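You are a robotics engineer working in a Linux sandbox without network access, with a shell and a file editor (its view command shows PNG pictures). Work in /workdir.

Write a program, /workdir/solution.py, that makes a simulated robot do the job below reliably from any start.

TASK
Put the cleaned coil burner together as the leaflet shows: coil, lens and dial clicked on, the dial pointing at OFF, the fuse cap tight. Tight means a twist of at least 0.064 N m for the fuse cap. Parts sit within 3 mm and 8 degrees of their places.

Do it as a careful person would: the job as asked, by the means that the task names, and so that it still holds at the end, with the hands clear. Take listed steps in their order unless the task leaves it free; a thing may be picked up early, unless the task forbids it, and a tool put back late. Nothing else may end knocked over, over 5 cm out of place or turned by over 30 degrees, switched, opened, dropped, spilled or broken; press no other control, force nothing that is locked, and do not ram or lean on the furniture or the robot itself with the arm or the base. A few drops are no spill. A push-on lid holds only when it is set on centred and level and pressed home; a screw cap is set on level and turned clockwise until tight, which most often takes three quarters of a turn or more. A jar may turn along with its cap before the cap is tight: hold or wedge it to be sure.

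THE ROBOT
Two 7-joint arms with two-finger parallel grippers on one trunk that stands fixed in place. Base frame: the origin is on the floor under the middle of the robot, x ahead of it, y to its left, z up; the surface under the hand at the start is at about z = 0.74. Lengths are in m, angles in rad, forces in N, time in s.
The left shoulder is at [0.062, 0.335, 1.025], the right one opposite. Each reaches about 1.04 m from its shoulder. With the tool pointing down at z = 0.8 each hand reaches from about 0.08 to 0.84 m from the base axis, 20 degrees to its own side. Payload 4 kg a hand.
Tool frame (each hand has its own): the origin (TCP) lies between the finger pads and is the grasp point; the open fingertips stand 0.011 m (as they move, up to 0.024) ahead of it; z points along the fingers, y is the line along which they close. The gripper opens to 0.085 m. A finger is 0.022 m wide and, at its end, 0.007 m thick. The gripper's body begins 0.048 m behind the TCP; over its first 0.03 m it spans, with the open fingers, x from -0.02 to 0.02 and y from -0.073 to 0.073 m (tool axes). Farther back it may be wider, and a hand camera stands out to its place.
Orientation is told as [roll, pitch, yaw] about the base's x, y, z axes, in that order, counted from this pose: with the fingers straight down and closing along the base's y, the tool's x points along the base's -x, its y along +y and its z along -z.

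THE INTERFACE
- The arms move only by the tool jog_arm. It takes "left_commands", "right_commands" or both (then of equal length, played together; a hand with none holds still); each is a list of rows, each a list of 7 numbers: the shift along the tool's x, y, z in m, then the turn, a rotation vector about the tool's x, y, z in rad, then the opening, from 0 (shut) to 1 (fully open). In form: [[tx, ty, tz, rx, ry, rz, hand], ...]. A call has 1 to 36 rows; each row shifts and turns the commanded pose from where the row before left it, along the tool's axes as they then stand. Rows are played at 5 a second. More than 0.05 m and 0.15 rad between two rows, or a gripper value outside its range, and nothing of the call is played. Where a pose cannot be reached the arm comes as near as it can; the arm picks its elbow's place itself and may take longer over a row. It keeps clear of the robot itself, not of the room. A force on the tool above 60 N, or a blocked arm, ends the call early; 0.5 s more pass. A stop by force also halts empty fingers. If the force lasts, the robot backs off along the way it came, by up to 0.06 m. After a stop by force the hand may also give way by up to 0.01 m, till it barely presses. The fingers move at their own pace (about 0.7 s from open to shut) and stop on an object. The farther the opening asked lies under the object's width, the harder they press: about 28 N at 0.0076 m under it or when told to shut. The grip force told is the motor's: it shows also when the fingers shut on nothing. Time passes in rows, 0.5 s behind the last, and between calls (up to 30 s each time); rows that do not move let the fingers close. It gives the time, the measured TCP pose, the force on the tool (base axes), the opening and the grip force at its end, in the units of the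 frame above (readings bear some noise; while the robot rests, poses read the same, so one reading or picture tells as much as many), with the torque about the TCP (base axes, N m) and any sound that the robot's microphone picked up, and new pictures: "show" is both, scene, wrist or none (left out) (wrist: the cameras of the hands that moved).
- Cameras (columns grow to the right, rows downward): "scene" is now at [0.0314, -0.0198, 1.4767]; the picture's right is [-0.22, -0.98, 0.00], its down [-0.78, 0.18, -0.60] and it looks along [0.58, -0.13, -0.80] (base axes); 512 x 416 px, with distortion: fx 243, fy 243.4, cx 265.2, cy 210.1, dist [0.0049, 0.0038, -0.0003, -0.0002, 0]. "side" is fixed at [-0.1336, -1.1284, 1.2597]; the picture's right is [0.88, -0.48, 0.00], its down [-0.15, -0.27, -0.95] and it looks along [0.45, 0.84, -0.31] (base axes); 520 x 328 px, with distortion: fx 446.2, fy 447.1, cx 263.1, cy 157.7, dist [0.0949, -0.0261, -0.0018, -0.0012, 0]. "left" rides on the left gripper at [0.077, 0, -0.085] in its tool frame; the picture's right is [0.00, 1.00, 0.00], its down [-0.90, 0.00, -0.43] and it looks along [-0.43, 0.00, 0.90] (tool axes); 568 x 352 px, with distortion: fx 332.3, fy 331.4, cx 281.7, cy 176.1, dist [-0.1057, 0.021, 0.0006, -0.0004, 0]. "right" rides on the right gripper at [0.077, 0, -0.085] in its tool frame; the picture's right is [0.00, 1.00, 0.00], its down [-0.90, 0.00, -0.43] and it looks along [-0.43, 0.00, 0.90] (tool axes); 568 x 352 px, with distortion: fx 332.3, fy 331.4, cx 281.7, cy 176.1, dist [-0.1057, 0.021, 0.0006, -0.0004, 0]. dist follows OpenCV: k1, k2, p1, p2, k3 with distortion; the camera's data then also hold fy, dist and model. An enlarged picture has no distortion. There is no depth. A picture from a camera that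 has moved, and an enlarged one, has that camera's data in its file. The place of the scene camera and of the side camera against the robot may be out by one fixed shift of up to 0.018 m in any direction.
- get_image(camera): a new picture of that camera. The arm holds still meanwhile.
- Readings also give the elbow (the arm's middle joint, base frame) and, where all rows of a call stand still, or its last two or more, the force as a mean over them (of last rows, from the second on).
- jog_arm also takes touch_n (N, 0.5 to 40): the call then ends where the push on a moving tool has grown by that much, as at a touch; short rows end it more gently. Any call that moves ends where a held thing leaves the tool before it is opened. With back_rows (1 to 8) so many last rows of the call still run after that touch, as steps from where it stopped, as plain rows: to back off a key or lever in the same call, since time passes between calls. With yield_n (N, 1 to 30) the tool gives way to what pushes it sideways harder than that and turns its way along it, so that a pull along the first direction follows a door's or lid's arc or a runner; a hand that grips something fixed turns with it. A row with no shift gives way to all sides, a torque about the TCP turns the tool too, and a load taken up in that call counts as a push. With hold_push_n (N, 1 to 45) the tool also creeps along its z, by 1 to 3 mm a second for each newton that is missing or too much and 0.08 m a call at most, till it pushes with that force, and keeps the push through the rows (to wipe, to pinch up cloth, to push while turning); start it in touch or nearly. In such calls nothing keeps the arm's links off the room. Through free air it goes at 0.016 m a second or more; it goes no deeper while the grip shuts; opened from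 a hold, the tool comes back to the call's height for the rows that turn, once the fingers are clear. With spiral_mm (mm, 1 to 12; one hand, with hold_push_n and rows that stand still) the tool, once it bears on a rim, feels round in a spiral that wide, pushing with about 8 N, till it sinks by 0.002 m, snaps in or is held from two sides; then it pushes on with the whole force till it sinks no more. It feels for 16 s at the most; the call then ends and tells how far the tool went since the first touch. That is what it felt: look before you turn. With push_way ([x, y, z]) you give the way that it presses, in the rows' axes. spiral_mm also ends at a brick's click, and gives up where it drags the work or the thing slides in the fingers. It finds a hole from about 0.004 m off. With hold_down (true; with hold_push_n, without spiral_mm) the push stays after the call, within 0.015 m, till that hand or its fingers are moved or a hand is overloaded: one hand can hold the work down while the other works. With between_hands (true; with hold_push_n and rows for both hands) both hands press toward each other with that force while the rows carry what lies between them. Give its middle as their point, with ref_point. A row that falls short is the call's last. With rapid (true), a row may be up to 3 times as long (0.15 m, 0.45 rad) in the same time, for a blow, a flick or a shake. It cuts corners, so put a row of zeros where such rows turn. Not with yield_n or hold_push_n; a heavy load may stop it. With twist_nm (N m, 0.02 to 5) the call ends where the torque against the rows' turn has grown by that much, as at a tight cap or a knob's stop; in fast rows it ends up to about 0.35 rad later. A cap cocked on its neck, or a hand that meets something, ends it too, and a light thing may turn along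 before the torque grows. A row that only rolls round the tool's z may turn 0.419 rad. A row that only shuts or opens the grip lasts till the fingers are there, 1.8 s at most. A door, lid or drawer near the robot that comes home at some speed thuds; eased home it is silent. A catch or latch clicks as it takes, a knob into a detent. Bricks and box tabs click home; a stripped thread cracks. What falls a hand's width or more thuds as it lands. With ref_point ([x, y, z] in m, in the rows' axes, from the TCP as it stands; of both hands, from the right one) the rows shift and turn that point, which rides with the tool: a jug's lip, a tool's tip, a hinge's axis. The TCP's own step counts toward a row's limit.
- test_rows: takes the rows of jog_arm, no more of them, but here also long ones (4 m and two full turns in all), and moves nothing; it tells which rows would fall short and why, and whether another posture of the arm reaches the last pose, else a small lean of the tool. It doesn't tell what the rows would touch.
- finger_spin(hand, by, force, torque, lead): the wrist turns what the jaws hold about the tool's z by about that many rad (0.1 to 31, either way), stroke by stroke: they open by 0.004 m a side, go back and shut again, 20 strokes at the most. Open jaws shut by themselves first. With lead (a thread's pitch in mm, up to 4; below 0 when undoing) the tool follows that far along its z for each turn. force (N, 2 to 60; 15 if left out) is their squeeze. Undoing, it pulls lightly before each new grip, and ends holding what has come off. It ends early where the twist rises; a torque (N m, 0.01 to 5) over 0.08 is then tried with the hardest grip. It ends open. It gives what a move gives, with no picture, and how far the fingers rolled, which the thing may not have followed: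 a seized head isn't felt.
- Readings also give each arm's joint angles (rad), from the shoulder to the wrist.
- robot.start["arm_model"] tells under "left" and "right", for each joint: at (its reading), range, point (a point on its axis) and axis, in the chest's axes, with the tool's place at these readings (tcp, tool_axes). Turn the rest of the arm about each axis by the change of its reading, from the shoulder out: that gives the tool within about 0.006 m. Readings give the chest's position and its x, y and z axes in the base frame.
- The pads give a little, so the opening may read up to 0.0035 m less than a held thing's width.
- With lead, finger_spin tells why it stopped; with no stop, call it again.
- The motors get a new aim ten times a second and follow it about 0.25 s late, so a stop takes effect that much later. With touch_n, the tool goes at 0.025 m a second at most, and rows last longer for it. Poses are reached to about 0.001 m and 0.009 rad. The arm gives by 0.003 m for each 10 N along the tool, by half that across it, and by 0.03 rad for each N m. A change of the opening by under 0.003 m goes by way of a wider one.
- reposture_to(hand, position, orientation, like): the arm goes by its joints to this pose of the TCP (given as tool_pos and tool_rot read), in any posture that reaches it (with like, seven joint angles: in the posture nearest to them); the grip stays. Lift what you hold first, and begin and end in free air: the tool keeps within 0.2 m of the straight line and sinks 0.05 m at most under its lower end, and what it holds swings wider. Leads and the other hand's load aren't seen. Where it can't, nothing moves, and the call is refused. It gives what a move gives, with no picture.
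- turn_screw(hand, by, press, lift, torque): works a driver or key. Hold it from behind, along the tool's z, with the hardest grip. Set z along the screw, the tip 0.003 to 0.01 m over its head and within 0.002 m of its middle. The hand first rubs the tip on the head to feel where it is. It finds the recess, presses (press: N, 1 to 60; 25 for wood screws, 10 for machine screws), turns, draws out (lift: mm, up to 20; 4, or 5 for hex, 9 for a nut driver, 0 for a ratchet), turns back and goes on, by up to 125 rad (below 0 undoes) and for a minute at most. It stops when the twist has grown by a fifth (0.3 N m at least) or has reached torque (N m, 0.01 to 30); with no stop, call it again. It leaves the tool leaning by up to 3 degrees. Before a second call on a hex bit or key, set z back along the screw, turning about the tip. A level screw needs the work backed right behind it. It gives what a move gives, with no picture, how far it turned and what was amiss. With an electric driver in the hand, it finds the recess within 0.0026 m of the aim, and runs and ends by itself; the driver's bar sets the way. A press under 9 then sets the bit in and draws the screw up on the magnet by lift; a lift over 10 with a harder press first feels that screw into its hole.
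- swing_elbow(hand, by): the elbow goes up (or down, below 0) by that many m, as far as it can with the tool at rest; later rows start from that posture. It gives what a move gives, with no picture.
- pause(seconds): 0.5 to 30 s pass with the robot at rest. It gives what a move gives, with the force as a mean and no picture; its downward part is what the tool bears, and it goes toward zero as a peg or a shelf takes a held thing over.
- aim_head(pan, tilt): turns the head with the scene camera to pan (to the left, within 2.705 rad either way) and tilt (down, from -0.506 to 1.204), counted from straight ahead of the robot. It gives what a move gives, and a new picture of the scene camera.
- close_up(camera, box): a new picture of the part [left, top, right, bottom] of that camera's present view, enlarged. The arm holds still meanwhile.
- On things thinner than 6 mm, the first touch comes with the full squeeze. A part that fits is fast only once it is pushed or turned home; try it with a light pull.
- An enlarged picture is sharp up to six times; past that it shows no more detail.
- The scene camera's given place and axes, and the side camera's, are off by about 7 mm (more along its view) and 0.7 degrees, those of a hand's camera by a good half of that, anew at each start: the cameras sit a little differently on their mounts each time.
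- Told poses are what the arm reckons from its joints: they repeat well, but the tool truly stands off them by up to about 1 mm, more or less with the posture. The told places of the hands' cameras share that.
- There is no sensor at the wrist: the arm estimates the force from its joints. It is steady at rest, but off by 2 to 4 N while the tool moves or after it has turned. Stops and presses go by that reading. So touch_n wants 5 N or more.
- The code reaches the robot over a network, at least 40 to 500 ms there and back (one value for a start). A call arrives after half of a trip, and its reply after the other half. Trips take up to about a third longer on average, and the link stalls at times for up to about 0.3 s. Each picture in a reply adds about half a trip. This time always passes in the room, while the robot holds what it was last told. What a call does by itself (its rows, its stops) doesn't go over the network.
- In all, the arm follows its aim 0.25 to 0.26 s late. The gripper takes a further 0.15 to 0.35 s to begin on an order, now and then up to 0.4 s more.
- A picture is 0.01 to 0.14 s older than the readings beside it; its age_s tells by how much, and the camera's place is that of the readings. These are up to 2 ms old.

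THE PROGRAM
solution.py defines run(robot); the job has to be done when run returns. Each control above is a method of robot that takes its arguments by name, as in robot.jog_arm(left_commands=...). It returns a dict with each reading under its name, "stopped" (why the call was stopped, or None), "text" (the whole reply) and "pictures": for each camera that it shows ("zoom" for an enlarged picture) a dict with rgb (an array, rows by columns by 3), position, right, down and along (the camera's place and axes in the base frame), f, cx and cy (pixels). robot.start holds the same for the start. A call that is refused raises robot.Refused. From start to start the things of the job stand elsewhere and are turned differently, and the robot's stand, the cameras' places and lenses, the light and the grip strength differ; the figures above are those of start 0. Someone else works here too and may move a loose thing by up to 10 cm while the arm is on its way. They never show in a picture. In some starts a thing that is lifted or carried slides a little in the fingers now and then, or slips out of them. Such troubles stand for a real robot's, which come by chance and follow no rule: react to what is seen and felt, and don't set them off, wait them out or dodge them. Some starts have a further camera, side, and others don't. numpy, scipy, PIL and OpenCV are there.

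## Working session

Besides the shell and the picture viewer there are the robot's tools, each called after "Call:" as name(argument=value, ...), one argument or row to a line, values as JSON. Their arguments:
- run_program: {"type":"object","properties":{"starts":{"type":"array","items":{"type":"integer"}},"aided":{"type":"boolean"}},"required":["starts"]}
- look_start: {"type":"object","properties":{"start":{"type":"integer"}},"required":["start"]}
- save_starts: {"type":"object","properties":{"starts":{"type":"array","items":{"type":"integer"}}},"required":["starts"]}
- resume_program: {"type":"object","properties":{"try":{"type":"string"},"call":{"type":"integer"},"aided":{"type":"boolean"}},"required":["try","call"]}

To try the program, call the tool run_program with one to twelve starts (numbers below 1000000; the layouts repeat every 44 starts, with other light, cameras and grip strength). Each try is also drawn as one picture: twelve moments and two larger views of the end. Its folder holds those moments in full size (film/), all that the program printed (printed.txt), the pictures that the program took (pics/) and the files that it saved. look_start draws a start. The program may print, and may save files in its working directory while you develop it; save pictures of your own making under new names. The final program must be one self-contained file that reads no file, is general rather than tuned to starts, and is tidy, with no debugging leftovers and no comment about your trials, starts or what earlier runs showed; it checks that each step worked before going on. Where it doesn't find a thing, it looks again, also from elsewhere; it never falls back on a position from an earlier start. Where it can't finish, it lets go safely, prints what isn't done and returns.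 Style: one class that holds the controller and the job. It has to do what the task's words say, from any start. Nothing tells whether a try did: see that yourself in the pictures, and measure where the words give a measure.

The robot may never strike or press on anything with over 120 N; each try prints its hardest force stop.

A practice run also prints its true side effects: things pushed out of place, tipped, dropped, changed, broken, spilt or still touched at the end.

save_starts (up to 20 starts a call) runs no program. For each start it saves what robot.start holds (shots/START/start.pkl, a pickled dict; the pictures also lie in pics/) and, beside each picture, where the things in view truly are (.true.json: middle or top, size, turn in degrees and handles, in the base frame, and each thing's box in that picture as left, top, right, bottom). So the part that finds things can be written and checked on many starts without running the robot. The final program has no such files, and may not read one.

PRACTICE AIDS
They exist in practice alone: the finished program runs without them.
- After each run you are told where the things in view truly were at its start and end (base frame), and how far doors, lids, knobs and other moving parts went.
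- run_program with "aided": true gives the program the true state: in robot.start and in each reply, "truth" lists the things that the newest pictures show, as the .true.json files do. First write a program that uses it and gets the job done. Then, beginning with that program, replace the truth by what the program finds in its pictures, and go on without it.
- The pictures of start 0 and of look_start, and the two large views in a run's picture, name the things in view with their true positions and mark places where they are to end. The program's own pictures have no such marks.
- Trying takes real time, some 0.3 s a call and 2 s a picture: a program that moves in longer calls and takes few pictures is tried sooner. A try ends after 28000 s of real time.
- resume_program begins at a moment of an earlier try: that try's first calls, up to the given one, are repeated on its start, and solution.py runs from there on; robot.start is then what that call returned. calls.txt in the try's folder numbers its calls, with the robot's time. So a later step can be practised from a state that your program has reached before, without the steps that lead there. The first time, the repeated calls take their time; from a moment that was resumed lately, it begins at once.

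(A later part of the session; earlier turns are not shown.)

```bash
cd /workdir && ls && cat src/d_robot.py
```

```text
dev
pics
runs
shots
solution.py
src
src_bak_013
src_bak_015
start0
tools
v
# ------------------------------------------------------------ the controller

TABLE_HEIGHT = 0.74
BOARD_THICKNESS = 0.01


class BurnerAssembly:
    """Moves the arms, looks, and fits the burner's parts one after the other.

    A step that goes wrong raises RuntimeError; the part is then let go, found again and tried anew.
    """

    def __init__(self, robot):
        self.robot = robot
        self.reading = robot.start
        self.cameras = dict(robot.start["pictures"])
        self.jaw = {hand: robot.start[hand + "_opening"] for hand in HANDS}
        self.mount = {}
        self.reading_gaps = {hand: [] for hand in HANDS}
        self.scene_error = np.zeros(3)
        self.hand = None
        self.places = {}
        self.fitted = []
        self.held = None
        self.snapped = False
        self.troubles = 0
        self.failed_grips = []

    # -- readings and motion of the hand at work

    def tool_of(self, hand):
        rotation = Rotation.from_euler("xyz", self.reading[hand + "_tool_rot"]).as_matrix()
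        return frame(rotation, self.reading[hand + "_tool_pos"]) @ DOWNWARD

    @property
    def tool(self):
        return self.tool_of(self.hand)

    @property
    def opening(self):
        return self.reading[self.hand + "_opening"]

    @property
    def burner(self):
        return self.places[BURNER.name]

    @property
    def ground(self):
        return self.burner[2, 3] if BURNER.name in self.places else TABLE_HEIGHT

    def act(self, control, **arguments):
        self.reading = getattr(self.robot, control)(**arguments)
        self.snapped |= "snap" in self.reading["text"].partition("heard:")[2].partition("\n")[0]
        return self.reading

    def commands(self, rows):
        grip = float(np.clip(self.jaw[self.hand] / FULL_OPENING, 0, 1))
        return {self.hand + "_commands": [[*map(float, row), grip] for row in rows]}

    def play(self, rows, **options):
        """Plays rows of shifts and turns with the present grip; False if an expected touch ended them."""
        for first in range(0, len(rows), 36):
            reply = self.act("jog_arm", **self.commands(rows[first:first + 36]), **options)
            if "out of reach" in reply["text"]:
                raise RuntimeError("a pose was out of the arm's reach")
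            if reply["stopped"] and (not options or "left the tool" in reply["stopped"]):
                raise RuntimeError(reply["stopped"])
            if reply["stopped"]:
                return False
        return True

    def rows_to(self, goals, step, twist):
        roll = HANDEDNESS[self.hand] * self.reading[self.hand + "_joint angles"][6]
        return rows_through(self.hand, [self.tool, *goals], roll, step, twist)

    def can_pass(self, *goals):
        try:
            return "fall short" not in self.robot.test_rows(**self.commands(self.rows_to(goals, 0.3, 0.6)))["text"]
        except self.robot.Refused:
            return False

    def move(self, *goals, step=0.03, settle=2):
        self.play(self.rows_to(goals, step, 0.14) + [STILL] * settle)

    def align(self, goal, tolerance=0.7 * MM):
        """Corrects the command until the measured fingertips are where the goal has them."""
        tips = shift(Z * 0.025)
        for _ in range(3):
            error = change_between(self.tool @ tips, goal @ tips)
            if np.linalg.norm(error * [1, 1, 0.3, 0.04, 0.04, 0.03]) < tolerance:
                break
            self.move(goal, step=0.01)

    def advance(self, travel, force=11, step=2.5 * MM):
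        """Shifts the tool until a touch that is felt twice; returns how much of the travel is left."""
        way, end = unit(travel), self.tool[:3, 3] + travel
        for _ in range(2):
            left = dot(end - self.tool[:3, 3], way)
            count = int(left / step) + 1
            row = np.r_[way @ self.tool[:3, :3] * left / count, 0, 0, 0]
            if left < 0.3 * MM or self.snapped or self.play([row] * count + [STILL], touch_n=force):
                break
        return dot(end - self.tool[:3, 3], way)

    def set_jaw(self, opening):
        self.jaw[self.hand] = opening
        self.play([STILL])

    def raised(self, pose, height=0.15):
        return shift(Z * max(0, self.ground + height - pose[2, 3])) @ pose

    def park(self, hand):
        """Puts a hand that is well up in the air at its side of the table, with the elbow up."""
        pose = parking_pose(hand)
        self.act("reposture_to", hand=hand, position=pose[:3, 3].tolist(), orientation=[0, 0, hand_yaw(pose)],
                 like=[-0.15, 0.1, 0, 1.7, 0, 1.3, 2.1])

    def use(self, hand):
        """Makes a hand (or None) the one at work; the other waits out of the way."""
        if self.hand not in (hand, None):
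            with suppress(RuntimeError):
                self.move(self.raised(self.tool, 0.2), step=0.04, settle=0)
                if self.can_pass(parking_pose(self.hand)):
                    self.move(parking_pose(self.hand), step=0.04, settle=0)
            self.park(self.hand)
        self.hand = hand
        if hand and hand not in self.mount:
            self.calibrate()

    # -- pictures

    def photograph(self, points, margin, camera=None):
        """An enlarged picture that holds the points, with a margin (m) round them."""
        camera = camera or self.hand
        lens = self.cameras[camera]
        pose = self.tool @ self.mount[camera] if camera in HANDS else self.camera_pose(camera, lens)
        local = carry(inverse(pose), np.atleast_2d(points))
        depth = np.maximum(local[:, 2:], 0.02)
        slopes = np.clip(np.vstack([(local[:, :2] - margin) / depth, (local[:, :2] + margin) / depth]), -1.2, 1.2)
        squared = dot(slopes, slopes)[:, None]
        bend = 1 + lens["dist"][0] * squared + lens["dist"][1] * squared ** 2
        size = np.array(lens["rgb"].shape[1::-1])
        pixels = np.clip([lens["cx"], lens["cy"]] + lens["f"] * slopes * bend, 0, size)
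        half = size / 2 * np.clip((np.ptp(pixels, axis=0) / size).max(), 1 / 6, 1)
        middle = np.clip((pixels.min(axis=0) + pixels.max(axis=0)) / 2, half, size - half)
        reply = self.robot.close_up(camera=camera, box=[*map(float, middle - half), *map(float, middle + half)])
        picture = reply["pictures"]["zoom"]
        view = make_view(picture, self.camera_pose(camera, picture))
        if camera in HANDS:
            view.tool = view.pose @ inverse(self.mount[camera])
            view.blockers.append((view.tool, np.concatenate([finger_boxes(self.opening + 3 * MM), HAND_BOXES[:1]])))
        return view

    def picture_of(self, part, pose, margin=0.008):
        view = self.photograph(carry(pose, part.body), margin)
        if part is not BURNER:
            on_board = part is FUSE and upright(pose) or np.abs(carry(inverse(self.burner) @ pose, part.middle)).max() < 0.18
            view.levels = [self.ground] if on_board else [self.ground, self.ground - BOARD_THICKNESS]
        if part is not BURNER and part is not BOWL:
            view.blockers.append((self.burner, np.array([[(-104, -80, 0), (104, 80, 49)]]) * MM))
        return view

    def camera_pose(self, camera, picture):
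        """The told pose of a picture's camera, corrected by what is known of its errors."""
        axes = np.column_stack([picture["right"], picture["down"], picture["along"]])
        told = frame(Rotation.from_matrix(axes).as_matrix(), picture["position"])
        if camera not in HANDS:
            return shift(-self.scene_error) @ told
        tool = told @ inverse(CAMERA_MOUNT)
        gaps = self.reading_gaps[camera]
        gaps.append(self.tool[:3, 3] - tool[:3, 3])
        return shift(np.median(gaps[-15:], axis=0)) @ tool @ self.mount[camera]

    def sight_fingers(self):
        """Where the fingers seem to be against the camera's nominal mount, and how well they match."""
        models, views = [], []
        for opening in (0.03, FULL_OPENING):
            self.set_jaw(opening)
            for model in np.split(finger_model(self.opening), 2 if opening == FULL_OPENING else 1):
                view = self.photograph(carry(self.tool, model[:, :3]), 0.01)
                view.pose, view.blockers = CAMERA_MOUNT, []
                models.append(model)
                views.append(view)
        guesses = [shift(CAMERA_MOUNT[:3, 2] * depth) for depth in np.linspace(-0.018, 0.018, 13)]
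        starts = search(SimpleNamespace(sketch=models[0], tint=None), views[0], guesses, 0.012, 0.4 * MM)[:4]
        slack = np.array([0.01, 0.01, 0.01, 0.007, 0.007, 0.007])
        return max((fit(models, start, views, slack, 2 * MM) for _, start in starts), key=lambda found: found[1])

    def calibrate(self):
        """Finds where the hand's camera truly sits, if need be against several backgrounds."""
        self.mount[self.hand] = CAMERA_MOUNT
        sightings = [self.sight_fingers()]
        while sightings[-1][1] < 0.93 and len(sightings) < 3:
            self.move(shift([0, 0.12 * HANDEDNESS[self.hand], -0.07]) @ self.tool)
            sightings.append(self.sight_fingers())
        self.mount[self.hand] = inverse(max(sightings, key=lambda found: found[1])[0]) @ CAMERA_MOUNT

    # -- finding things

    def candidates(self, part, view, spot, radius, on_top=False):
        """Scored poses that the part may have near a spot, on the work surface or on top of the burner."""
        def odds(shifts):
            local = carry(inverse(self.burner), spot + shifts)
            in_area = (local[..., 0] < 0.21) * np.interp(np.abs(local[..., 1]), (0.3, 0.45), (1, 0))
            return in_area * (self.over_burner(spot + shifts) == on_top)

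        cell, scored = np.clip(part.size / 14, MM, 2.5 * MM), []
        for guise in guises(part):
            guesses = [shift([*spot[:2], self.ground + 0.05 * on_top]) @ pose for pose in resting_poses(guise, False)]
            found = [(score * (1 if upright(pose) and guise is not FUSE else 0.8), pose)
                     for score, pose in search(guise, view, guesses, radius, cell, None if part is BURNER else odds)]
            scored += [(score * measure(guise, pose, view, 2 * cell)[1] ** 0.5, pose)
                       for score, pose in distinct(part, found, 5) if score > 0.05]
        return scored

    def over_burner(self, points):
        return np.all(np.abs(carry(inverse(self.burner), points)[..., :2]) < BURNER.body[:, :2].max(axis=0), axis=-1)

    def survey(self, parts):
        """Looks over the table with the head; returns the likeliest poses of each of the parts."""
        self.use(None)
        spots = [np.array([x, y, self.ground]) for x in (0.32, 0.58) for y in (-0.29, 0, 0.29)]
        tiles = [(spot, self.photograph(spot, 0.3 if parts[0] is BURNER else 0.2, "scene")) for spot in spots]
        return [distinct(part, [found for spot, view in tiles for found in self.candidates(part, view, spot, 0.16)], 3)
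                for part in parts]

    def look_at(self, point, away, side=0):
        """Brings the camera over a point if the arm can; side turns the hand from its easiest heading."""
        ahead = inverse(shift(carry(CAMERA_MOUNT, [0, -0.1 * away, away])))
        easiest = arm_bearing(self.hand, hand_pose(point, 0)) - HANDEDNESS[self.hand] * (1.7 + side)
        poses = [hand_pose(point, easiest + swing, pitch) @ ahead
                 for pitch in (0, -0.25, -0.5) for swing in (0, 0.4, -0.4, 0.8, -0.8, 1.1, -1.1)]
        for pose in sorted(poses, key=lambda pose: max(0.2, strain(self.hand, pose))):
            if strain(self.hand, pose) < 0.2 or self.can_pass(self.raised(self.tool), pose):
                self.move(self.raised(self.tool), pose, step=0.04, settle=3)
                return True
        return False

    def may_rest(self, part, pose):
        """Whether the pose is at a likely height, and not within the burner or a part that is fitted."""
        middle, height = carry(pose, part.middle), lowest(part, pose) - self.ground
        taken = [carry(self.burner @ other.seat, other.body) for other in PARTS if other.name in self.fitted]
        if part.rolls and not upright(pose) and taken:
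            if np.linalg.norm(np.vstack(taken) - middle, axis=1).min() < 0.3 * part.width:
                return False
        on_top = self.over_burner(middle)
        return -0.018 + 0.06 * (on_top and part.rolls) < height < (0.09 if on_top else 0.04)

    def inspect(self, part, spot, side):
        """Looks for the part round a spot with the hand's camera; returns its pose or None."""
        if not self.look_at(spot, 0.3, side):
            return None
        wide = self.photograph(spot, 0.13 + part.size)
        tiers = (False,) if part is BURNER else (True, False) if self.over_burner(spot) else (False, True)
        best, surest = None, 0.66 if part is FUSE else 0.58
        for on_top in tiers:
            for _, guess in distinct(part, self.candidates(part, wide, spot, 0.15, on_top), 2 + len(guises(part))):
                view = self.picture_of(part, guess, 0.01 + 0.2 * part.size)
                pose, sureness, _ = best_guise(part, recognise, guess, view)
                sureness -= 0.06 * sum(np.linalg.norm((tool - pose)[:2, 3]) < 0.03 for tool in self.failed_grips)
                if sureness > surest and self.may_rest(part, pose):
                    best, surest = pose, sureness
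                    if sureness > 0.82 or not part.rolls:
                        return best
        return best

    def likely_spots(self, part):
        """Where to look, and from which side: the last known place, what the head sees, then everywhere."""
        if part.name in self.places:
            last = carry(self.places[part.name], part.middle)
            yield from ((last, side) for side in np.roll((0, 1.6), self.troubles))
        for _, pose in self.survey([part])[0]:
            yield carry(pose, part.middle), 0
        middle = self.burner[:3, 3] if BURNER.name in self.places else np.array([0.5, 0, self.ground])
        for aside, ahead in product((0, -0.22, 0.22), (-0.16, 0.03)):
            yield middle + [ahead, aside, 0], 0.8

    def locate(self, part):
        for spot, side in self.likely_spots(part):
            nearer = "left" if spot[1] > 0 else "right"
            self.use(self.hand if self.hand and strain(self.hand, self.raised(hand_pose(spot, np.pi))) == 0
                     and spot[1] * HANDEDNESS[self.hand] < 0.12 else nearer)
            self.jaw[self.hand] = FULL_OPENING
            pose = self.inspect(part, spot, side)
            if pose is not None:
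                self.places[part.name] = pose
                return pose
        raise LookupError(f"the {part.name} is nowhere to be seen")

    def get_bearings(self):
        """Finds the burner, learns the head camera's error from it, and notes where the parts seem to lie."""
        for hand in HANDS:
            self.park(hand)
        self.cameras["scene"] = self.act("aim_head", pan=0.0, tilt=1.05)["pictures"]["scene"]
        self.locate(BURNER)
        self.use(None)
        self.scene_error = self.burner_from_head(0.05)[:3, 3] - self.burner[:3, 3]
        self.places.update({part.name: found[0][1] for part, found in zip(PARTS, self.survey(PARTS)) if found})

    def burner_from_head(self, radius):
        view = self.photograph(carry(self.burner, BURNER.body), radius, "scene")
        guess = search(BURNER, view, [self.burner], radius, 1.5 * MM)[0][1]
        return fit(BURNER.model, guess, [view], SLIDING, 2 * MM)[0]
```

```bash
cd /workdir && cat src/e_job.py
```

```text
    # -- choosing a grip

    def obstacles(self, part):
        """Points on all known things but the part."""
        clouds = [carry(self.burner, BURNER.body)]
        for other in PARTS + (STAND,):
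            if other.name in self.fitted and other is not part:
                clouds.append(carry(self.burner @ other.seat, other.body))
            elif other.name in self.places and other is not part:
                clouds.append(carry(self.places[other.name], other.body))
        return np.vstack(clouds)

    def board_edge(self, part, pose):
        """Points where the board's edge may be, if the part lies on the table beside the board."""
        body = carry(inverse(self.burner) @ pose, part.body)
        if body[:, 2].min() > -6 * MM or 0.1 < tilt(pose) < 1.4:
            return np.empty((0, 3))
        middle = body.mean(axis=0)
        axis = np.argmax(np.abs(middle[:2]))
        inward = -np.sign(middle[axis]) * np.eye(3)[axis]
        nearest = middle * [1, 1, 0] + inward * (np.ptp(body[:, axis]) / 2 + 3 * MM)
        return carry(self.burner, nearest + np.linspace(-0.04, 0.04, 21)[:, None] * np.cross(Z, inward))

    def laid_down(self, part, pose, obstacles):
        """(cost, pose) for the part, lying as it is posed, at every heading on clear places beside the burner."""
        def cost(spot):
            room = np.linalg.norm((obstacles - spot)[:, :2], axis=1).min() - part.size
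            return np.linalg.norm(spot - self.places[part.name][:3, 3]) + excess(room, 0.04, 0.005)

        grounded = shift(Z * (self.ground - lowest(part, pose))) @ pose
        spots = [min(carry(self.burner, [(x + dx, side * y, 0) for dx in (-0.02, 0.02) for y in (0.17, 0.21)]), key=cost)
                 for x in (-0.12, 0.03) for side in (1, -1)]
        return [(price, goal) for price, spot in zip(map(cost, spots), spots)
                for goal in spins(grounded, part.middle, spot)]

    def seats(self, part):
        if part is TRAY:
            return [(0, self.burner @ TRAY_MOUTH)]
        above = shift(Z * (part.enough + 3 * MM - part.seat[2, 3]))
        return [(0, self.burner @ above @ part.seat @ twin) for twin in part.twins]

    def upright_moves(self, part, pose, obstacles):
        """(cost, grip, its width, poses to take it as, costed poses to bring it to, whether those are on its seat)"""
        takes = [pose @ twin for twin in part.twins]
        for cost, grip in top_grips(part, part.yaws, part.leans):
            yield cost, grip, part.width, takes, self.seats(part), True
        if part is not FUSE and not self.on_seat(part, pose):
            squared = [(price, goal) for price, goal in self.laid_down(part, self.burner, obstacles)[::2]
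                       if len(takes) > 1 or abs(heading(inverse(self.burner) @ goal)) < 0.1]
            for cost, grip in top_grips(part, {*part.yaws, -part.yaws[0]}, LEANS):
                yield cost + 1.4, grip, part.width, takes, squared, False

    def toppled_moves(self, part, pose, obstacles):
        """The same for a toppled part: tipping it towards its foot, or laying it where that can be done."""
        lying, width = tilt(pose) < 135 * DEG, part.width
        for take in (pose, pose @ end_over_end(part.height)) if part is FUSE else (pose,):
            foot = np.arctan2(-take[1, 2], -take[0, 2]) if lying else 0.0
            pitches = (-0.15,) if part is FUSE else (-0.48, -0.25, 0) if lying else (-0.48,)
            for yaw, pitch in product((foot,) if lying else around(12), pitches):
                tipped = turn(bearing(yaw + np.pi / 2) * min(tilt(take), LOWEST_LEAN - pitch)) @ take
                goals = self.seats(part) if part is FUSE else self.laid_down(part, tipped, obstacles)
                yield pitch - pitches[0], side_grip(part, take, yaw, pitch, width), width, [take], goals, part is FUSE
            next_grip = side_grip(part, take, foot, pitches[0], width)
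            goals = [(price + strain("right", goal @ next_grip)
                      + crowding(goal @ next_grip, width + 2 * JAW_GAP, obstacles, self.ground), goal)
                     for price, goal in self.laid_down(part, take, obstacles)]
            for angle, pitch in product(around(4 if lying else 8), (0,) if part is FUSE else (0, -0.25)):
                span = part.height if lying and abs(np.sin(angle)) > 0.5 else width
                yield 2 - pitch + (span != width) / 2, side_grip(part, take, foot + angle, pitch, span), span, [take], goals, False

    def lifted(self, part, tool, grip):
        """The tool raised until the part in it clears the burner."""
        rise = self.ground + max(0.08, part.entry + 0.012) - lowest(part, tool @ inverse(grip))
        return shift(Z * max(rise, 0.005)) @ tool

    def plan(self, part):
        """Chooses hand, grip and destination, avoiding grips that have failed."""
        pose = self.places[part.name]
        obstacles = self.obstacles(part)
        nearby = np.vstack([obstacles, self.board_edge(part, pose)])
        moves = self.upright_moves if upright(pose) else self.toppled_moves
        plans = []

        def ranked(choices, hand, grip, before):
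            roll = level_roll(hand, before)
            return sorted(((price + strain(hand, at @ grip) + strain(hand, self.lifted(part, at @ grip, grip))
                            + 0.02 * abs(level_roll(hand, at @ grip) - roll), at) for price, at in choices),
                          key=lambda choice: choice[0])

        for cost, grip, width, takes, goals, to_seat in moves(part, pose, obstacles):
            if sum(plan.cost < cost for plan in plans) >= 12:
                continue
            picks = [(crowding(take @ grip, width + JAW_GAP, nearby, lowest(part, pose))
                      + 0.5 * abs((take @ grip)[2, 1]) + sum(likeness(take @ grip, old) for old in self.failed_grips), take)
                     for take in takes]
            puts = [(price + crowding(goal @ grip, width + 0.008, obstacles, self.ground), goal)
                    for price, goal in goals]
            for hand in HANDS:
                pick_cost, take = ranked(picks, hand, grip, self.tool_of(hand))[0]
                for put_cost, goal in ranked(puts, hand, grip, take @ grip)[:1 if upright(pose) else 6]:
                    plans.append(SimpleNamespace(cost=cost + pick_cost + put_cost + 0.3 * (hand != self.hand), part=part,
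                                                 hand=hand, grip=grip, width=width, origin=take, goal=goal, to_seat=to_seat))
        for plan in sorted((plan for plan in plans if plan.cost < 8), key=lambda plan: plan.cost)[:30]:
            pick, put = plan.origin @ plan.grip, plan.goal @ plan.grip
            over_pick, over_put = (self.lifted(part, tool, plan.grip) for tool in (pick, put))
            self.use(plan.hand)
            if self.can_pass(over_pick, pick, over_pick, over_put, put):
                return plan
        raise RuntimeError("no grip on it is within reach")

    # -- taking and leaving

    @property
    def load(self):
        """The pose of the held part."""
        return self.tool @ inverse(self.held.grip)

    def hover(self, tool):
        """Comes down from above to a pose just over something."""
        self.move(self.raised(self.tool, 0.13), self.raised(tool, 0.13), self.raised(tool, 0.1), settle=0)
        if self.advance(tool[:3, 3] - self.tool[:3, 3], step=5 * MM) > 4 * MM:
            raise RuntimeError("the hand met something on its way down")
        self.align(tool, MM)

    def pick(self, plan):
        """Looks once more from just above the part and grips it; False if that look calls for another plan."""
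        part, tool = plan.part, plan.origin @ plan.grip
        back = unit(Z - tool[2, 1] * tool[:3, 1])
        depth = carry(plan.origin, part.body)[:, 2].max() - fingertips(tool, plan.width)[:, 2].min()
        standoff = shift(back * (min(depth, 0.03) + 0.01))
        self.failed_grips.append(tool)
        self.jaw[self.hand] = plan.width + JAW_GAP
        self.hover(standoff @ tool)
        seen = self.sight_part(part, plan.origin)
        if apart(part, seen, plan.origin) > 6 * MM or not same_way_up(part, seen, plan.origin):
            self.failed_grips.pop()
            return False
        plan.origin = shift(carry(seen, part.middle) - carry(plan.origin, part.middle)) @ plan.origin
        tool = plan.origin @ plan.grip
        self.align(standoff @ tool, MM)
        beyond = 2 * MM * (not upright(plan.origin))
        left = self.advance(-back * (dot(self.tool[:3, 3] - tool[:3, 3], back) + beyond), step=4 * MM) - beyond
        if left > 3 * MM:
            raise RuntimeError("the fingers met something on their way down")
        if self.reading["stopped"]:
            self.move(shift(back * 0.6 * MM) @ self.tool, settle=1)
        self.set_jaw(0)
        if abs(self.opening - plan.width) > 2 * MM:
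            raise RuntimeError("the fingers did not close on its grip")
        plan.grip = inverse(plan.origin) @ self.tool @ shift(Y * (inverse(self.tool) @ tool)[1, 3])
        self.held = plan
        self.failed_grips.pop()
        return True

    def sight_part(self, part, pose):
        """Measures from close by how a part lies, and notes it."""
        self.play([STILL])
        seen, sureness, guise = best_guise(part, measure, pose, self.picture_of(part, pose), 2.5 * MM)
        if sureness < (0.65 if part.rolls else 0.5):
            again = best_guise(part, recognise, pose, self.picture_of(part, pose, 0.02))
            if again[1] > max(0.62, sureness):
                seen, sureness, guise = again
        if sureness < 0.5:
            raise RuntimeError("it no longer lies where it was seen")
        self.places[part.name] = self.places[guise.name] = seen
        return seen

    def carry_to(self, goal, height):
        """Carries the held part clear over everything, to a height above the goal pose."""
        part, grip = self.held.part, self.held.grip
        over = self.lifted(part, goal @ grip, grip)
        self.move(self.lifted(part, self.tool, grip), over, step=0.02, settle=1)
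        self.sight_grip()
        tool = shift(Z * height) @ goal @ self.held.grip
        self.align(shift(Z * max(0, over[2, 3] - tool[2, 3])) @ tool, 2 * MM)
        if self.advance(Z * min(0, tool[2, 3] - self.tool[2, 3]), step=5 * MM) > 4 * MM:
            raise RuntimeError("something is in its way")

    def sight_grip(self):
        """Measures how the held part sits between the fingers now."""
        part = self.held.part
        view = self.picture_of(part, self.load)
        pose, share = pose_in_grip(part, self.held.width, view.tool @ inverse(self.held.grip), view)
        if share < 0.2 or self.opening < self.held.width - 3 * MM:
            raise RuntimeError("it does not sit right in the fingers")
        if share > 0.45 and (self.held.to_seat or not part.rolls):
            self.held.grip = inverse(pose) @ view.tool

    def sight_burner(self):
        view = self.picture_of(BURNER, self.burner, 0.003)
        for part in PARTS:
            if part.name in self.fitted and part.seat[2, 3] > 0.04:
                cover(view, carry(self.burner @ part.seat, part.body))
        if self.held:
            cover(view, carry(self.load, self.held.part.body))
        pose, share = fit(BURNER.model, self.burner, [view], LEVEL / 4, 2.5 * MM)
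        if share < 0.3:
            raise RuntimeError("the burner is not where it was")
        self.places[BURNER.name] = pose

    def release(self):
        if self.held:
            self.places[self.held.part.name] = self.load
        self.held, self.snapped = None, False
        if self.jaw[self.hand] < self.opening + MM:
            self.set_jaw(self.opening + 0.008 * (self.jaw[self.hand] == 0))
        self.move(self.raised(shift(Z * 0.01) @ self.tool), step=0.02, settle=0)

    def set_down(self, goal):
        self.carry_to(goal, 0.008)
        self.advance(-Z * 0.025)
        self.release()
        if tilt(self.tool) < 140 * DEG:
            self.use(None)

    def let_go(self):
        """After trouble: puts a part that is still held back where it was taken, and lifts the hand."""
        if self.hand is None:
            return
        try:
            if self.held and self.opening > 2 * MM and not self.on_seat(self.held.part, self.load):
                part, grip = self.held.part, self.held.grip
                self.draw_out()
                self.move(self.lifted(part, self.tool, grip), self.lifted(part, self.held.origin @ grip, grip))
                self.advance(Z * (lowest(part, self.held.origin) - lowest(part, self.load) - MM), step=4 * MM)
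        except (RuntimeError, self.robot.Refused):
            pass
        try:
            self.release()
        except RuntimeError:
            self.use(None)

    # -- fitting

    def on_seat(self, part, pose):
        """Whether the part is well onto its way in, so that it only needs pushing or turning home."""
        off = inverse(self.burner @ part.seat) @ pose
        if len(part.twins) == 1 and abs(heading(off)) > 6 * DEG:
            return False
        if part is TRAY:
            return tilt(off) < 3 * DEG and np.all(np.abs(off[:3, 3]) < [4 * MM, 0.108, 4 * MM])
        return (tilt(off) < (8 if part.rolls else 2.5) * DEG and np.linalg.norm(off[:2, 3]) < 3 * MM
                and off[2, 3] + part.seat[2, 3] < (part.entry - 2 * MM if part.clicks else part.enough))

    def lower_on(self):
        """Centres the held part over its seat, lowers it and presses it home."""
        part = self.held.part
        twin = turn(Z * heading(inverse(self.burner) @ self.held.goal))
        over = shift(Z * (part.entry + 5 * MM - part.seat[2, 3])) @ part.seat @ twin

        def height():
            return (inverse(self.burner) @ self.load)[2, 3]

        started = self.on_seat(part, self.load)
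        if not started:
            self.carry_to(self.burner @ over, 0)
        for attempt in range(3):
            if attempt or not started:
                self.move(self.burner @ over @ self.held.grip, step=0.02, settle=3)
                self.sight_burner()
                self.sight_grip()
                self.align(self.burner @ over @ self.held.grip)
            for force in (11, 22) if part.clicks else (11,):
                self.advance(Z * (part.seat[2, 3] - force * 0.4 * MM - height()), force, 2 * MM)
            if attempt and not self.snapped and height() > part.enough:
                self.play([STILL] * 6, hold_push_n=12, spiral_mm=4, push_way=(-self.tool[2, :3]).tolist())
            if part.clicks and not self.snapped and height() < part.enough:
                self.sight_grip()
            if self.snapped or height() < part.enough:
                return
        raise RuntimeError("it would not go down onto its seat")

    def draw_out(self):
        """Pulls the held tray back until it is clear of its slot."""
        if self.held.part is TRAY:
            end = carry(self.load, TRAY_END)
            if self.over_burner(end + self.burner[:3, 1] * 5 * MM) and end[2] < self.ground + 0.03:
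                self.advance(-self.load[:3, 1] * (carry(inverse(self.burner), end)[1] + 0.092), step=5 * MM)

    def slide_in(self):
        """Feeds the held tray into its slot, watching that the burner is not pushed along instead."""
        if not self.on_seat(TRAY, self.load):
            self.draw_out()
            self.carry_to(self.burner @ TRAY_MOUTH, 0)
            if not any(self.enter_slot(rise * MM) for rise in (0, 2)):
                raise RuntimeError("it would not go into its slot")
        for short in (0.09, 0.065, 0.03, -1.5 * MM):
            travel = -short - (inverse(self.burner @ TRAY.seat) @ self.load)[1, 3]
            if travel > 0 and not self.push_tray(travel):
                raise RuntimeError("it sticks in its slot")

    def level_tray(self):
        """Rests the tray on the board before its slot and grips it anew, so that it is level in the fingers."""
        mouth = self.burner @ TRAY_MOUTH
        flat = shift(Z * (self.ground - mouth[2, 3])) @ mouth
        self.move(mouth @ self.held.grip, step=0.01)
        self.advance(-Z * (TRAY.entry + 5 * MM))
        self.set_jaw(TRAY.width + 6 * MM)
        self.align(flat @ top_grip(TRAY, TRAY.yaws[0], np.pi - tilt(self.tool)), MM)
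        self.set_jaw(0)
        pose, share = fit(TRAY.model, flat, [self.picture_of(TRAY, flat)], SLIDING, 3 * MM)
        if share < 0.4 or abs(self.opening - TRAY.width) > 2 * MM:
            raise RuntimeError("it does not sit right in the fingers")
        self.held.grip, self.held.origin = inverse(pose) @ self.tool, pose

    def enter_slot(self, rise):
        """Brings the tray's far end up to the slot, correcting its place on the way, and pushes it a little in."""
        self.level_tray()
        mouth = self.burner @ TRAY_MOUTH @ shift(Z * rise)
        self.align(mouth @ self.held.grip)
        for nearer in (2 * MM, 4 * MM, 6 * MM):
            self.move(shift(carry(mouth, TRAY_END + Y * nearer) - carry(self.load, TRAY_END)) @ self.tool)
        return self.push_tray(0.015)

    def push_tray(self, travel):
        """Pushes the tray inward; False if the head's camera sees the burner go along."""
        before = self.burner_from_head(0.12)
        if apart(BURNER, before, self.burner) > 6 * MM:
            raise RuntimeError("the burner is not where it was")
        self.advance(self.burner[:3, 1] * travel, step=5 * MM)
        slid = self.burner_from_head(travel + 0.01)[:3, 3] - before[:3, 3]
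        if dot(slid, self.burner[:3, 1]) < 3.5 * MM:
            return True
        self.places[BURNER.name] = shift(slid) @ self.burner
        return False

    def screw_down(self):
        """Turns the cap that stands on the holder until it takes the full torque."""
        for turns in range(5):
            grip = shift(Z * max(0, 4.5 * MM - turns * CAP_PITCH) + Z * 2 * MM) @ top_grip(CAP, 0)
            point = (self.burner @ CAP.seat @ grip)[:3, 3]
            if not turns:
                self.jaw[self.hand] = CAP.width + JAW_GAP
                tool = hand_pose(point, arm_bearing(self.hand, hand_pose(point, 0)) + np.pi + 1.2)
                self.move(self.raised(self.tool), self.raised(tool), shift(Z * 0.025) @ tool)
                self.sight_burner()
                self.align(shift(Z * 0.025) @ tool, MM)
                if self.advance(Z * (point[2] - self.tool[2, 3]), step=4 * MM) > 4 * MM:
                    raise RuntimeError("the fingers met something on their way down")
            self.align(hand_pose((self.burner @ CAP.seat @ grip)[:3, 3], hand_yaw(self.tool)))
            reply = self.act("finger_spin", hand=self.hand, by=7.0, force=15, torque=CAP_TORQUE, lead=CAP_PITCH / MM)
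            self.jaw[self.hand] = self.opening
            if reply["stopped"]:
                break
        self.release()
        if "torque asked for" not in (reply["stopped"] or ""):
            raise RuntimeError("it did not come tight")

    def seen_on_seat(self, part):
        """The part's pose if a picture shows it on its seat or on its way there, else None."""
        guesses = [self.burner @ part.seat @ shift(step) for step in part.way]
        view = self.picture_of(part, guesses[len(guesses) * 2 // 3], 0.025 if part is TRAY else 0.012)
        fits = [fit(part.fitted, guess, [view], SEATED, 2.5 * MM) for guess in guesses]
        best = max(share for _, share in fits)
        pose = with_true_spin(part, next(pose for pose, share in fits if share >= 0.9 * best), view)
        return pose if best > (0.45 if part is COIL else 0.6) and self.on_seat(part, pose) else None

    def is_home(self, part, pose):
        return pose is not None and self.on_seat(part, pose) and apart(part, pose, self.burner @ part.seat) < 2.5 * MM

    def check_seats(self, parts):
        """Looks at the parts' seats, if need be from two sides; returns the pose of each part or None."""
        self.jaw[self.hand] = FULL_OPENING
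        poses = [None] * len(parts)
        for side in (0, 2.2):
            if not all(map(self.is_home, parts, poses)):
                self.look_at(carry(self.burner, [-0.01, -0.02, 0.05]), 0.25, side)
                self.sight_burner()
                for i, part in enumerate(parts):
                    pose = poses[i] if self.is_home(part, poses[i]) else self.seen_on_seat(part)
                    poses[i] = poses[i] if pose is None else pose
        return poses

    def try_to_fit(self, part):
        """One go at a part. False if it was only turned or moved, to be gripped better the next time."""
        left_on_seat = part.name in self.places and self.on_seat(part, self.places[part.name])
        pose = self.check_seats([part])[0] if left_on_seat and self.hand else None
        self.places[part.name] = pose = self.locate(part) if pose is None else pose
        if part.clicks or not (self.on_seat if part is CAP else self.is_home)(part, pose):
            if not any(self.pick(self.plan(part)) for _ in range(3)):
                raise RuntimeError("the pictures disagree on how it lies")
            if not self.held.to_seat:
                self.draw_out()
                self.set_down(self.held.goal)
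                return False
            if part is TRAY:
                self.slide_in()
            else:
                self.lower_on()
            self.release()
            self.places[part.name] = self.burner @ part.seat
        if part is CAP:
            self.screw_down()
        if not self.is_home(part, self.check_seats([part])[0]):
            raise RuntimeError("it is not seen on its seat")
        return True

    def install(self, part):
        self.troubles, self.failed_grips = 0, []
        for _ in range(14):
            try:
                if self.troubles:
                    self.locate(BURNER)
                if self.try_to_fit(part):
                    self.fitted.append(part.name)
                    return
            except (RuntimeError, self.robot.Refused) as trouble:
                print(f"The {part.name}: {trouble}.")
                self.troubles += 1
                self.let_go()
        raise LookupError(f"no way was found to fit the {part.name}")

    def assemble(self):
        try:
            self.get_bearings()
            for part in PARTS:
                self.install(part)
            in_view = [RING, COIL, TRAY, DIAL, LENS]
            for part, pose in zip(in_view, self.check_seats(in_view)):
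                if not self.is_home(part, pose):
                    self.fitted.remove(part.name)
                    self.install(part)
        except (LookupError, RuntimeError, self.robot.Refused) as trouble:
            print(f"Stopped: {trouble}.")
        try:
            self.use(None)
        except (RuntimeError, self.robot.Refused) as trouble:
            print(f"The hand stays above the table: {trouble}.")
        missing = [part.name for part in PARTS if part.name not in self.fitted]
        print("Not fitted: " + ", ".join(missing) + "." if missing else "The burner is assembled.")


def run(robot):
    BurnerAssembly(robot).assemble()
```

```bash
cd /workdir && cat dev/cfg.py dev/bias.py dev/only.py tools/b.sh tools/s.sh tools/g.sh tools/ed.py
```

```text
ONLY={0:'fuse cap',1:'fuse cap',2:'dial lens fuse cap'}
DROP={}
BIAS={0:{'fuse':(2.5,0,0),'cap':(0,0,.13)},1:{'fuse':(0,0,.13),'cap':(0,0,.28)},2:{'dial':(0,0,0,.3),'lens':(0,0,.15),'fuse':(6,0,0),'cap':(3.5,0,0)},
 9:{'bowl':(4,0,0),'ring':(0,4,0),'coil':(3,0,0),'dial':(3,0,0),'lens':(0,3,0),'fuse':(0,4,0),'cap':(0,6,0)},
 12:{'bowl':(0,0,.12),'ring':(0,0,.1),'coil':(0,0,0,.12),'tray':(0,4,.1),'dial':(0,0,.14)},
 13:{'bowl':(8,0,0),'ring':(7,0,0),'coil':(0,6,0),'dial':(7,0,0),'lens':(6,0,0)}}
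SLIP={}; SEED=0

# dev: hold a part wrongly the first time. BIAS={start:{part:(dx,dy,rx)}} (mm, rad; part's frame)
_sg=BurnerAssembly.sight_grip; FIRST={}
def w(self):
    h=self.held; b=BIAS.get(N,{}).get(h.part.name.split()[-1])
    if not b or not h.to_seat or FIRST.setdefault(h.part.name,h) is not h: return _sg(self)
    B=shift([b[0]*MM,b[1]*MM,0])@turn(X*b[2])@turn(Z*(b[3] if len(b)>3 else 0))
    if getattr(h,'biased',0): h.grip=inverse(B)@h.grip
    _sg(self); h.grip=B@h.grip; h.biased=1
BurnerAssembly.sight_grip=w

# dev: fit only some parts, chosen by start number
N=int(os.getcwd().rsplit('start',1)[1].split('_')[0].split('/')[0])
_inst=BurnerAssembly.install
def w(self,part):
    if part.name.split()[-1] in ONLY.get(N,ONLY.get(None,'bowl ring coil tray dial lens fuse cap')).split(): _inst(self,part)
BurnerAssembly.install=w
_cs=BurnerAssembly.check_seats
BurnerAssembly.check_seats=lambda s,parts: _cs(s,parts) if len(parts)==1 else []
#!/bin/sh
cd /workdir; cat src/[a-z]_*.py dev/spy.py "$@" > solution.py; python3 -m pyflakes solution.py 2>/dev/null | grep -v redefinition; python3 -c "import ast;ast.parse(open('/workdir/solution.py').read())"; date
#!/bin/sh
# s.sh run from to  : compact trace between call numbers
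awk -v a=$2 -v b=$3 '/^[0-9]/{n=$1} n>=a&&n<=b' runs/$1/trace.txt | grep -v "close_up\|test_rows  every" | grep -v "${4:-ZZZZ}" | sed -E "s/^([0-9]+ [a-z_]+(<[a-z_]+)?)[^ ]*/\1/; s/\{'touch_n': ([0-9]+)\}/T\1/; s/stopped in row ([0-9]+) \([a-z ]*\): /r\1 /; s/, /,/g; s/^ +TRUTH/   T/" | { if [ -z "$Q" ]; then sed 's/ q \[[^]]*\]//'; else cat; fi; } | cut -c1-${W:-200}
#!/bin/sh
# g.sh run part [tags] : tagged lines of one part
awk '/^[0-9]/{n=$1} /^  /{print n,$0}' runs/$1/trace.txt | grep -E "^[0-9]+ +(${3:-REC|HOVER|PLAN|PRINT|GRIP|LOWERED|SITS|DROPPED|TRUTH})" | grep -E "$2" | sed -E 's/ +/ /g; s/TRUTH/T/; s/, /,/g; s/(REC|HOVER|GRIP|SITS) [0-9]+/\1/; s/ [0-9.]+s$//; s/(heat|heating|crumb|lamp|drip|trim) //' | cut -c1-${W:-150}
def sub(f,a,b):
    f='/workdir/src/'+{'a':'a_geom','b':'b_parts','c':'c_vision','z':'c_zarm','d':'d_robot','e':'e_job'}[f]+'.py' if len(f)==1 else f
    s=open(f).read(); assert s.count(a)==1,(f,s.count(a),a); open(f,'w').write(s.replace(a,b,1))
def func(f,name,new):
    """replace def name (method or function) by new text"""
    import re
    f='/workdir/src/'+{'a':'a_geom','b':'b_parts','c':'c_vision','z':'c_zarm','d':'d_robot','e':'e_job'}[f]+'.py'
    L=open(f).read().split('\n'); i=next(k for k,l in enumerate(L) if re.match(r' *def '+name+r'\(',l)); ind=len(L[i])-len(L[i].lstrip())
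    j=i+1
    while j<len(L) and (not L[j].strip() or len(L[j])-len(L[j].lstrip())>ind): j+=1
    while not L[j-1].strip(): j-=1
    if not new.strip():
        while j<len(L) and not L[j].strip(): j+=1
        L[i:j]=[]
    else: L[i:j]=new.strip('\n').split('\n')
    open(f,'w').write('\n'.join(L))
```

```bash
cd /workdir && cat dev/spy.py; wc src/*.py
```

```text
# ---- development logging
import pickle, builtins, traceback, sys, time, os
np.set_printoptions(precision=2,suppress=True,linewidth=200)
def trace(*a):
    with open('trace.txt','a') as f: builtins.print(*a,file=f)
def ps(T): return 'None' if T is None else f"[{T[0,3]*1000:.1f} {T[1,3]*1000:.1f} {T[2,3]*1000:.1f} h{heading(T)/DEG:.1f} t{tilt(T)/DEG:.1f}]"
TRUTH={}; STATE=SimpleNamespace(n=0,k=0)
def terr(part,T):
    t=TRUTH.get({'burner':'coil burner'}.get(part.name,part.name))
    if t is None or T is None: return '-'
    m=part.middle+(np.array([-2.3,-2.2,.5])*MM if part is COIL else 0)
    e=(carry(T,m)-t['centre'])*1000
    return f"err({e[0]:.1f} {e[1]:.1f} {e[2]:.1f} t{t['tilt']}"+(f" h{wrap(heading(T)-(t['yaw']+90)*DEG)/DEG:.0f}" if part.headings>1 or part is DIAL else '')+')'
class Spy:
    def __init__(s,r): s.r=r; s.start=r.start; s.Refused=r.Refused; s.see(r.start); os.makedirs('views',exist_ok=True)
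    def see(s,r):
        for t in r.get('truth') or []:
            o=TRUTH.get(t['name']); TRUTH[t['name']]=t
            if o and (np.abs(np.subtract(o['centre'],t['centre'])).max()>.0011 or abs(o.get('tilt',0)-t.get('tilt',0))>1 or abs(o.get('yaw',0)-t.get('yaw',0))>1): trace('      TRUTH',t['name'],t['centre'],t.get('yaw'),t.get('tilt'),t.get('foot_top_z'))
    def __getattr__(s,name):
        def f(**kw):
            who='<'.join(x.name for x in traceback.extract_stack()[::-1][1:10] if x.name not in('act','play','move','run','job','f','<module>','<lambda>','<listcomp>','<genexpr>','main','assemble','w','_run_code','_run_module_as_main'))[:30]
            try: r=getattr(s.r,name)(**kw)
            except s.r.Refused as e: trace('REFUSED',name,str(kw)[:200],e); raise
            STATE.n+=1; s.see(r)
            h=kw.get('hand') or next((h for h in HANDS if h+'_commands' in kw),None) or getattr(s.__dict__.get('last'),'h',None)
            if h and h+'_tool_pos' in r:
                s.last=SimpleNamespace(h=h); STATE.k=max(STATE.k,r['left_elbow'][1])
                extra=[l for l in r['text'].split('\n') if not l.startswith(('left_','right_','chest','head','clock','left joints','right joints'))]
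                o={k:v for k,v in kw.items() if 'commands' not in k and k not in('hand','position','orientation','like')}
                trace(STATE.n,who,f"t{r['clock']}",h[0],np.round(np.array(r[h+'_tool_pos'])*1000,1).tolist(),r[h+'_tool_rot'],'F',r[h+'_wrist_force'],'o',r[h+'_opening'],r[h+'_grasp_force'],'q',np.round(r[h+'_joint angles'],1)[2:].tolist()+[round(r[h+'_elbow'][1],2)],o or '',str(extra or r['stopped'] or '').replace("the force on the tool changed by as much as was asked; the commanded pose now lies on the row's line, as far along as the tool got",'TOUCH'))
            else: trace(STATE.n,who,name,kw.get('camera',''),r['text'][:300].replace('\n',' | ') if name=='test_rows' else '')
            return r
        return f
_mv=make_view
def make_view(picture,pose):
    v=_mv(picture,pose); v.n=STATE.n; cv2.imwrite(f'views/{v.n}.png',np.asarray(picture['rgb'])[:,:,::-1]); return v
def vd(v): return {k:(cv2.imencode('.png',x)[1] if k=='mask' else x) for k,x in vars(v).items() if k not in('rgb','tones')}
def dump(kind,**kw):
    with open('log.pkl','ab') as f: pickle.dump(dict(kind=kind,n=STATE.n,truth=dict(TRUTH),**kw),f)
_bg=best_guise
def best_guise(part,method,guess,view,*a):
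    t=time.time(); r=_bg(part,method,guess,view,*a); k='hover' if a else 'rec'
    trace('  '+k.upper(),view.n,part.name,ps(r[0]) if not a else f't{tilt(r[0])/DEG:.0f}',f'{r[1]:.2f}'+'S'*(r[2] is STAND),terr(part,r[0]),f'{time.time()-t:.1f}s'); dump(k,part=part.name,guess=guess,view=vd(view),out=r[:2]); return r
_cand=BurnerAssembly.candidates
def w(self,part,view,spot,radius,on_top=False):
    dump('cand',part=part.name,view=vd(view),spot=spot,radius=radius,places=dict(self.places)); return _cand(self,part,view,spot,radius,on_top)
BurnerAssembly.candidates=w
_dis=distinct
def distinct(part,found,count):
    r=_dis(part,found,count)
    if count<=4: trace('  CAND',part.name,*[f"{s:.2f} {terr(part,p)}" for s,p in r])
    return r
_fit=fit; LAST=[]
def fit(model,pose,views,slack,reach=3*MM,axes=np.eye(3)):
    r=_fit(model,pose,views,slack,reach,axes); LAST.append((pose,views[0],r)); del LAST[:-40]; return r
def hook(name,after):
    g=getattr(BurnerAssembly,name)
    def w(self,*a,**k):
        LAST.clear(); r=None; t=time.time()
        try: r=g(self,*a,**k); return r
        finally:
            try: after(self,r,time.time()-t,*a)
            except Exception as e: trace('hook',name,repr(e))
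    setattr(BurnerAssembly,name,w)
def h_grip(s,r,dt):
    p=s.held.part; e,v,o=LAST[0]; T=v.tool@inverse(s.held.grip); d=change_between(inverse(v.tool)@e,inverse(s.held.grip))*1000
    trace('  GRIP',v.n,p.name,f'{o[1]:.2f}/{max(x[2][1] for x in LAST):.2f}',np.round(d,1).tolist(),terr(p,T)); dump('grip',part=p.name,guess=e,view=vd(v),out=(T,o[1]))
def h_burner(s,r,dt):
    e,v,o=LAST[-1]; trace('  BURN',v.n,f'{o[1]:.2f}',terr(BURNER,o[0])); dump('burner',part='burner',guess=e,view=vd(v),out=o)
def h_sits(s,r,dt,p):
    e,v,o=next((x for x in LAST if x[2][0] is r),max(LAST,key=lambda x:x[2][1])); trace('  SITS',v.n,p.name,bool(s.is_home(p,r)),f'{o[1]:.2f}',ps(inverse(s.burner@p.seat)@o[0]),'seat',terr(p,s.burner@p.seat)); dump('sits',part=p.name,guess=s.burner@p.seat,view=vd(v),out=o)
def h_plan(s,r,dt,p):
    trace('  PLAN',p.name,*([r.hand,f'cost {r.cost:.2f} seat {r.to_seat}']+[f'yaw {hand_yaw(T):.2f} tilt {np.pi-tilt(T):.2f}' for T in (r.origin@r.grip,r.goal@r.grip)] if r else ['none']),f'{dt:.1f}s')
hook('sight_grip',h_grip); hook('sight_burner',h_burner); hook('seen_on_seat',h_sits); hook('plan',h_plan)
hook('push_tray',lambda s,r,dt,t: trace('  PUSH',f'{t*1000:.0f} ok {r} slid {(LAST[-1][2][0][:3,3]-LAST[0][2][0][:3,3])*1000} {LAST[-1][2][1]:.2f} off {apart(BURNER,LAST[0][2][0],s.burner)*1000:.1f}',ps(inverse(s.burner)@s.load),terr(TRAY,s.load)))
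hook('lower_on',lambda s,r,dt: trace('  LOWERED',s.held.part.name,ps(inverse(s.burner)@s.load),'snap',s.snapped))
def print(*a): trace('  PRINT',*a); builtins.print(*a)
def final():
    b=TRUTH.get('coil burner')
    if b:
        B=shift([*b['centre'][:2],b['foot_top_z'][0]])@turn(Z*(b['yaw']+90)*DEG)
        trace('  FINAL',*[p.name.split()[-1]+terr(p,B@p.seat)[3:] for p in PARTS],f"elbow {STATE.k-b['centre'][1]:.2f}")
def run(robot):
    try: BurnerAssembly(Spy(robot)).assemble()
    except Exception: trace('  CRASH',traceback.format_exc()); raise
    final()
_sf=BurnerAssembly.sight_fingers
def w(self):
    r=_sf(self); trace('  CAL',self.hand,f'{r[1]:.2f}',change_between(np.eye(4),r[0])*1000); return r
BurnerAssembly.sight_fingers=w
  173   815  5821 src/a_geom.py
  189  1266  9660 src/b_parts.py
  334  2201 16459 src/c_vision.py
  174  1229  8817 src/c_zarm.py
  304  1723 15500 src/d_robot.py
  434  2676 23128 src/e_job.py
 1608  9910 79385 total
```

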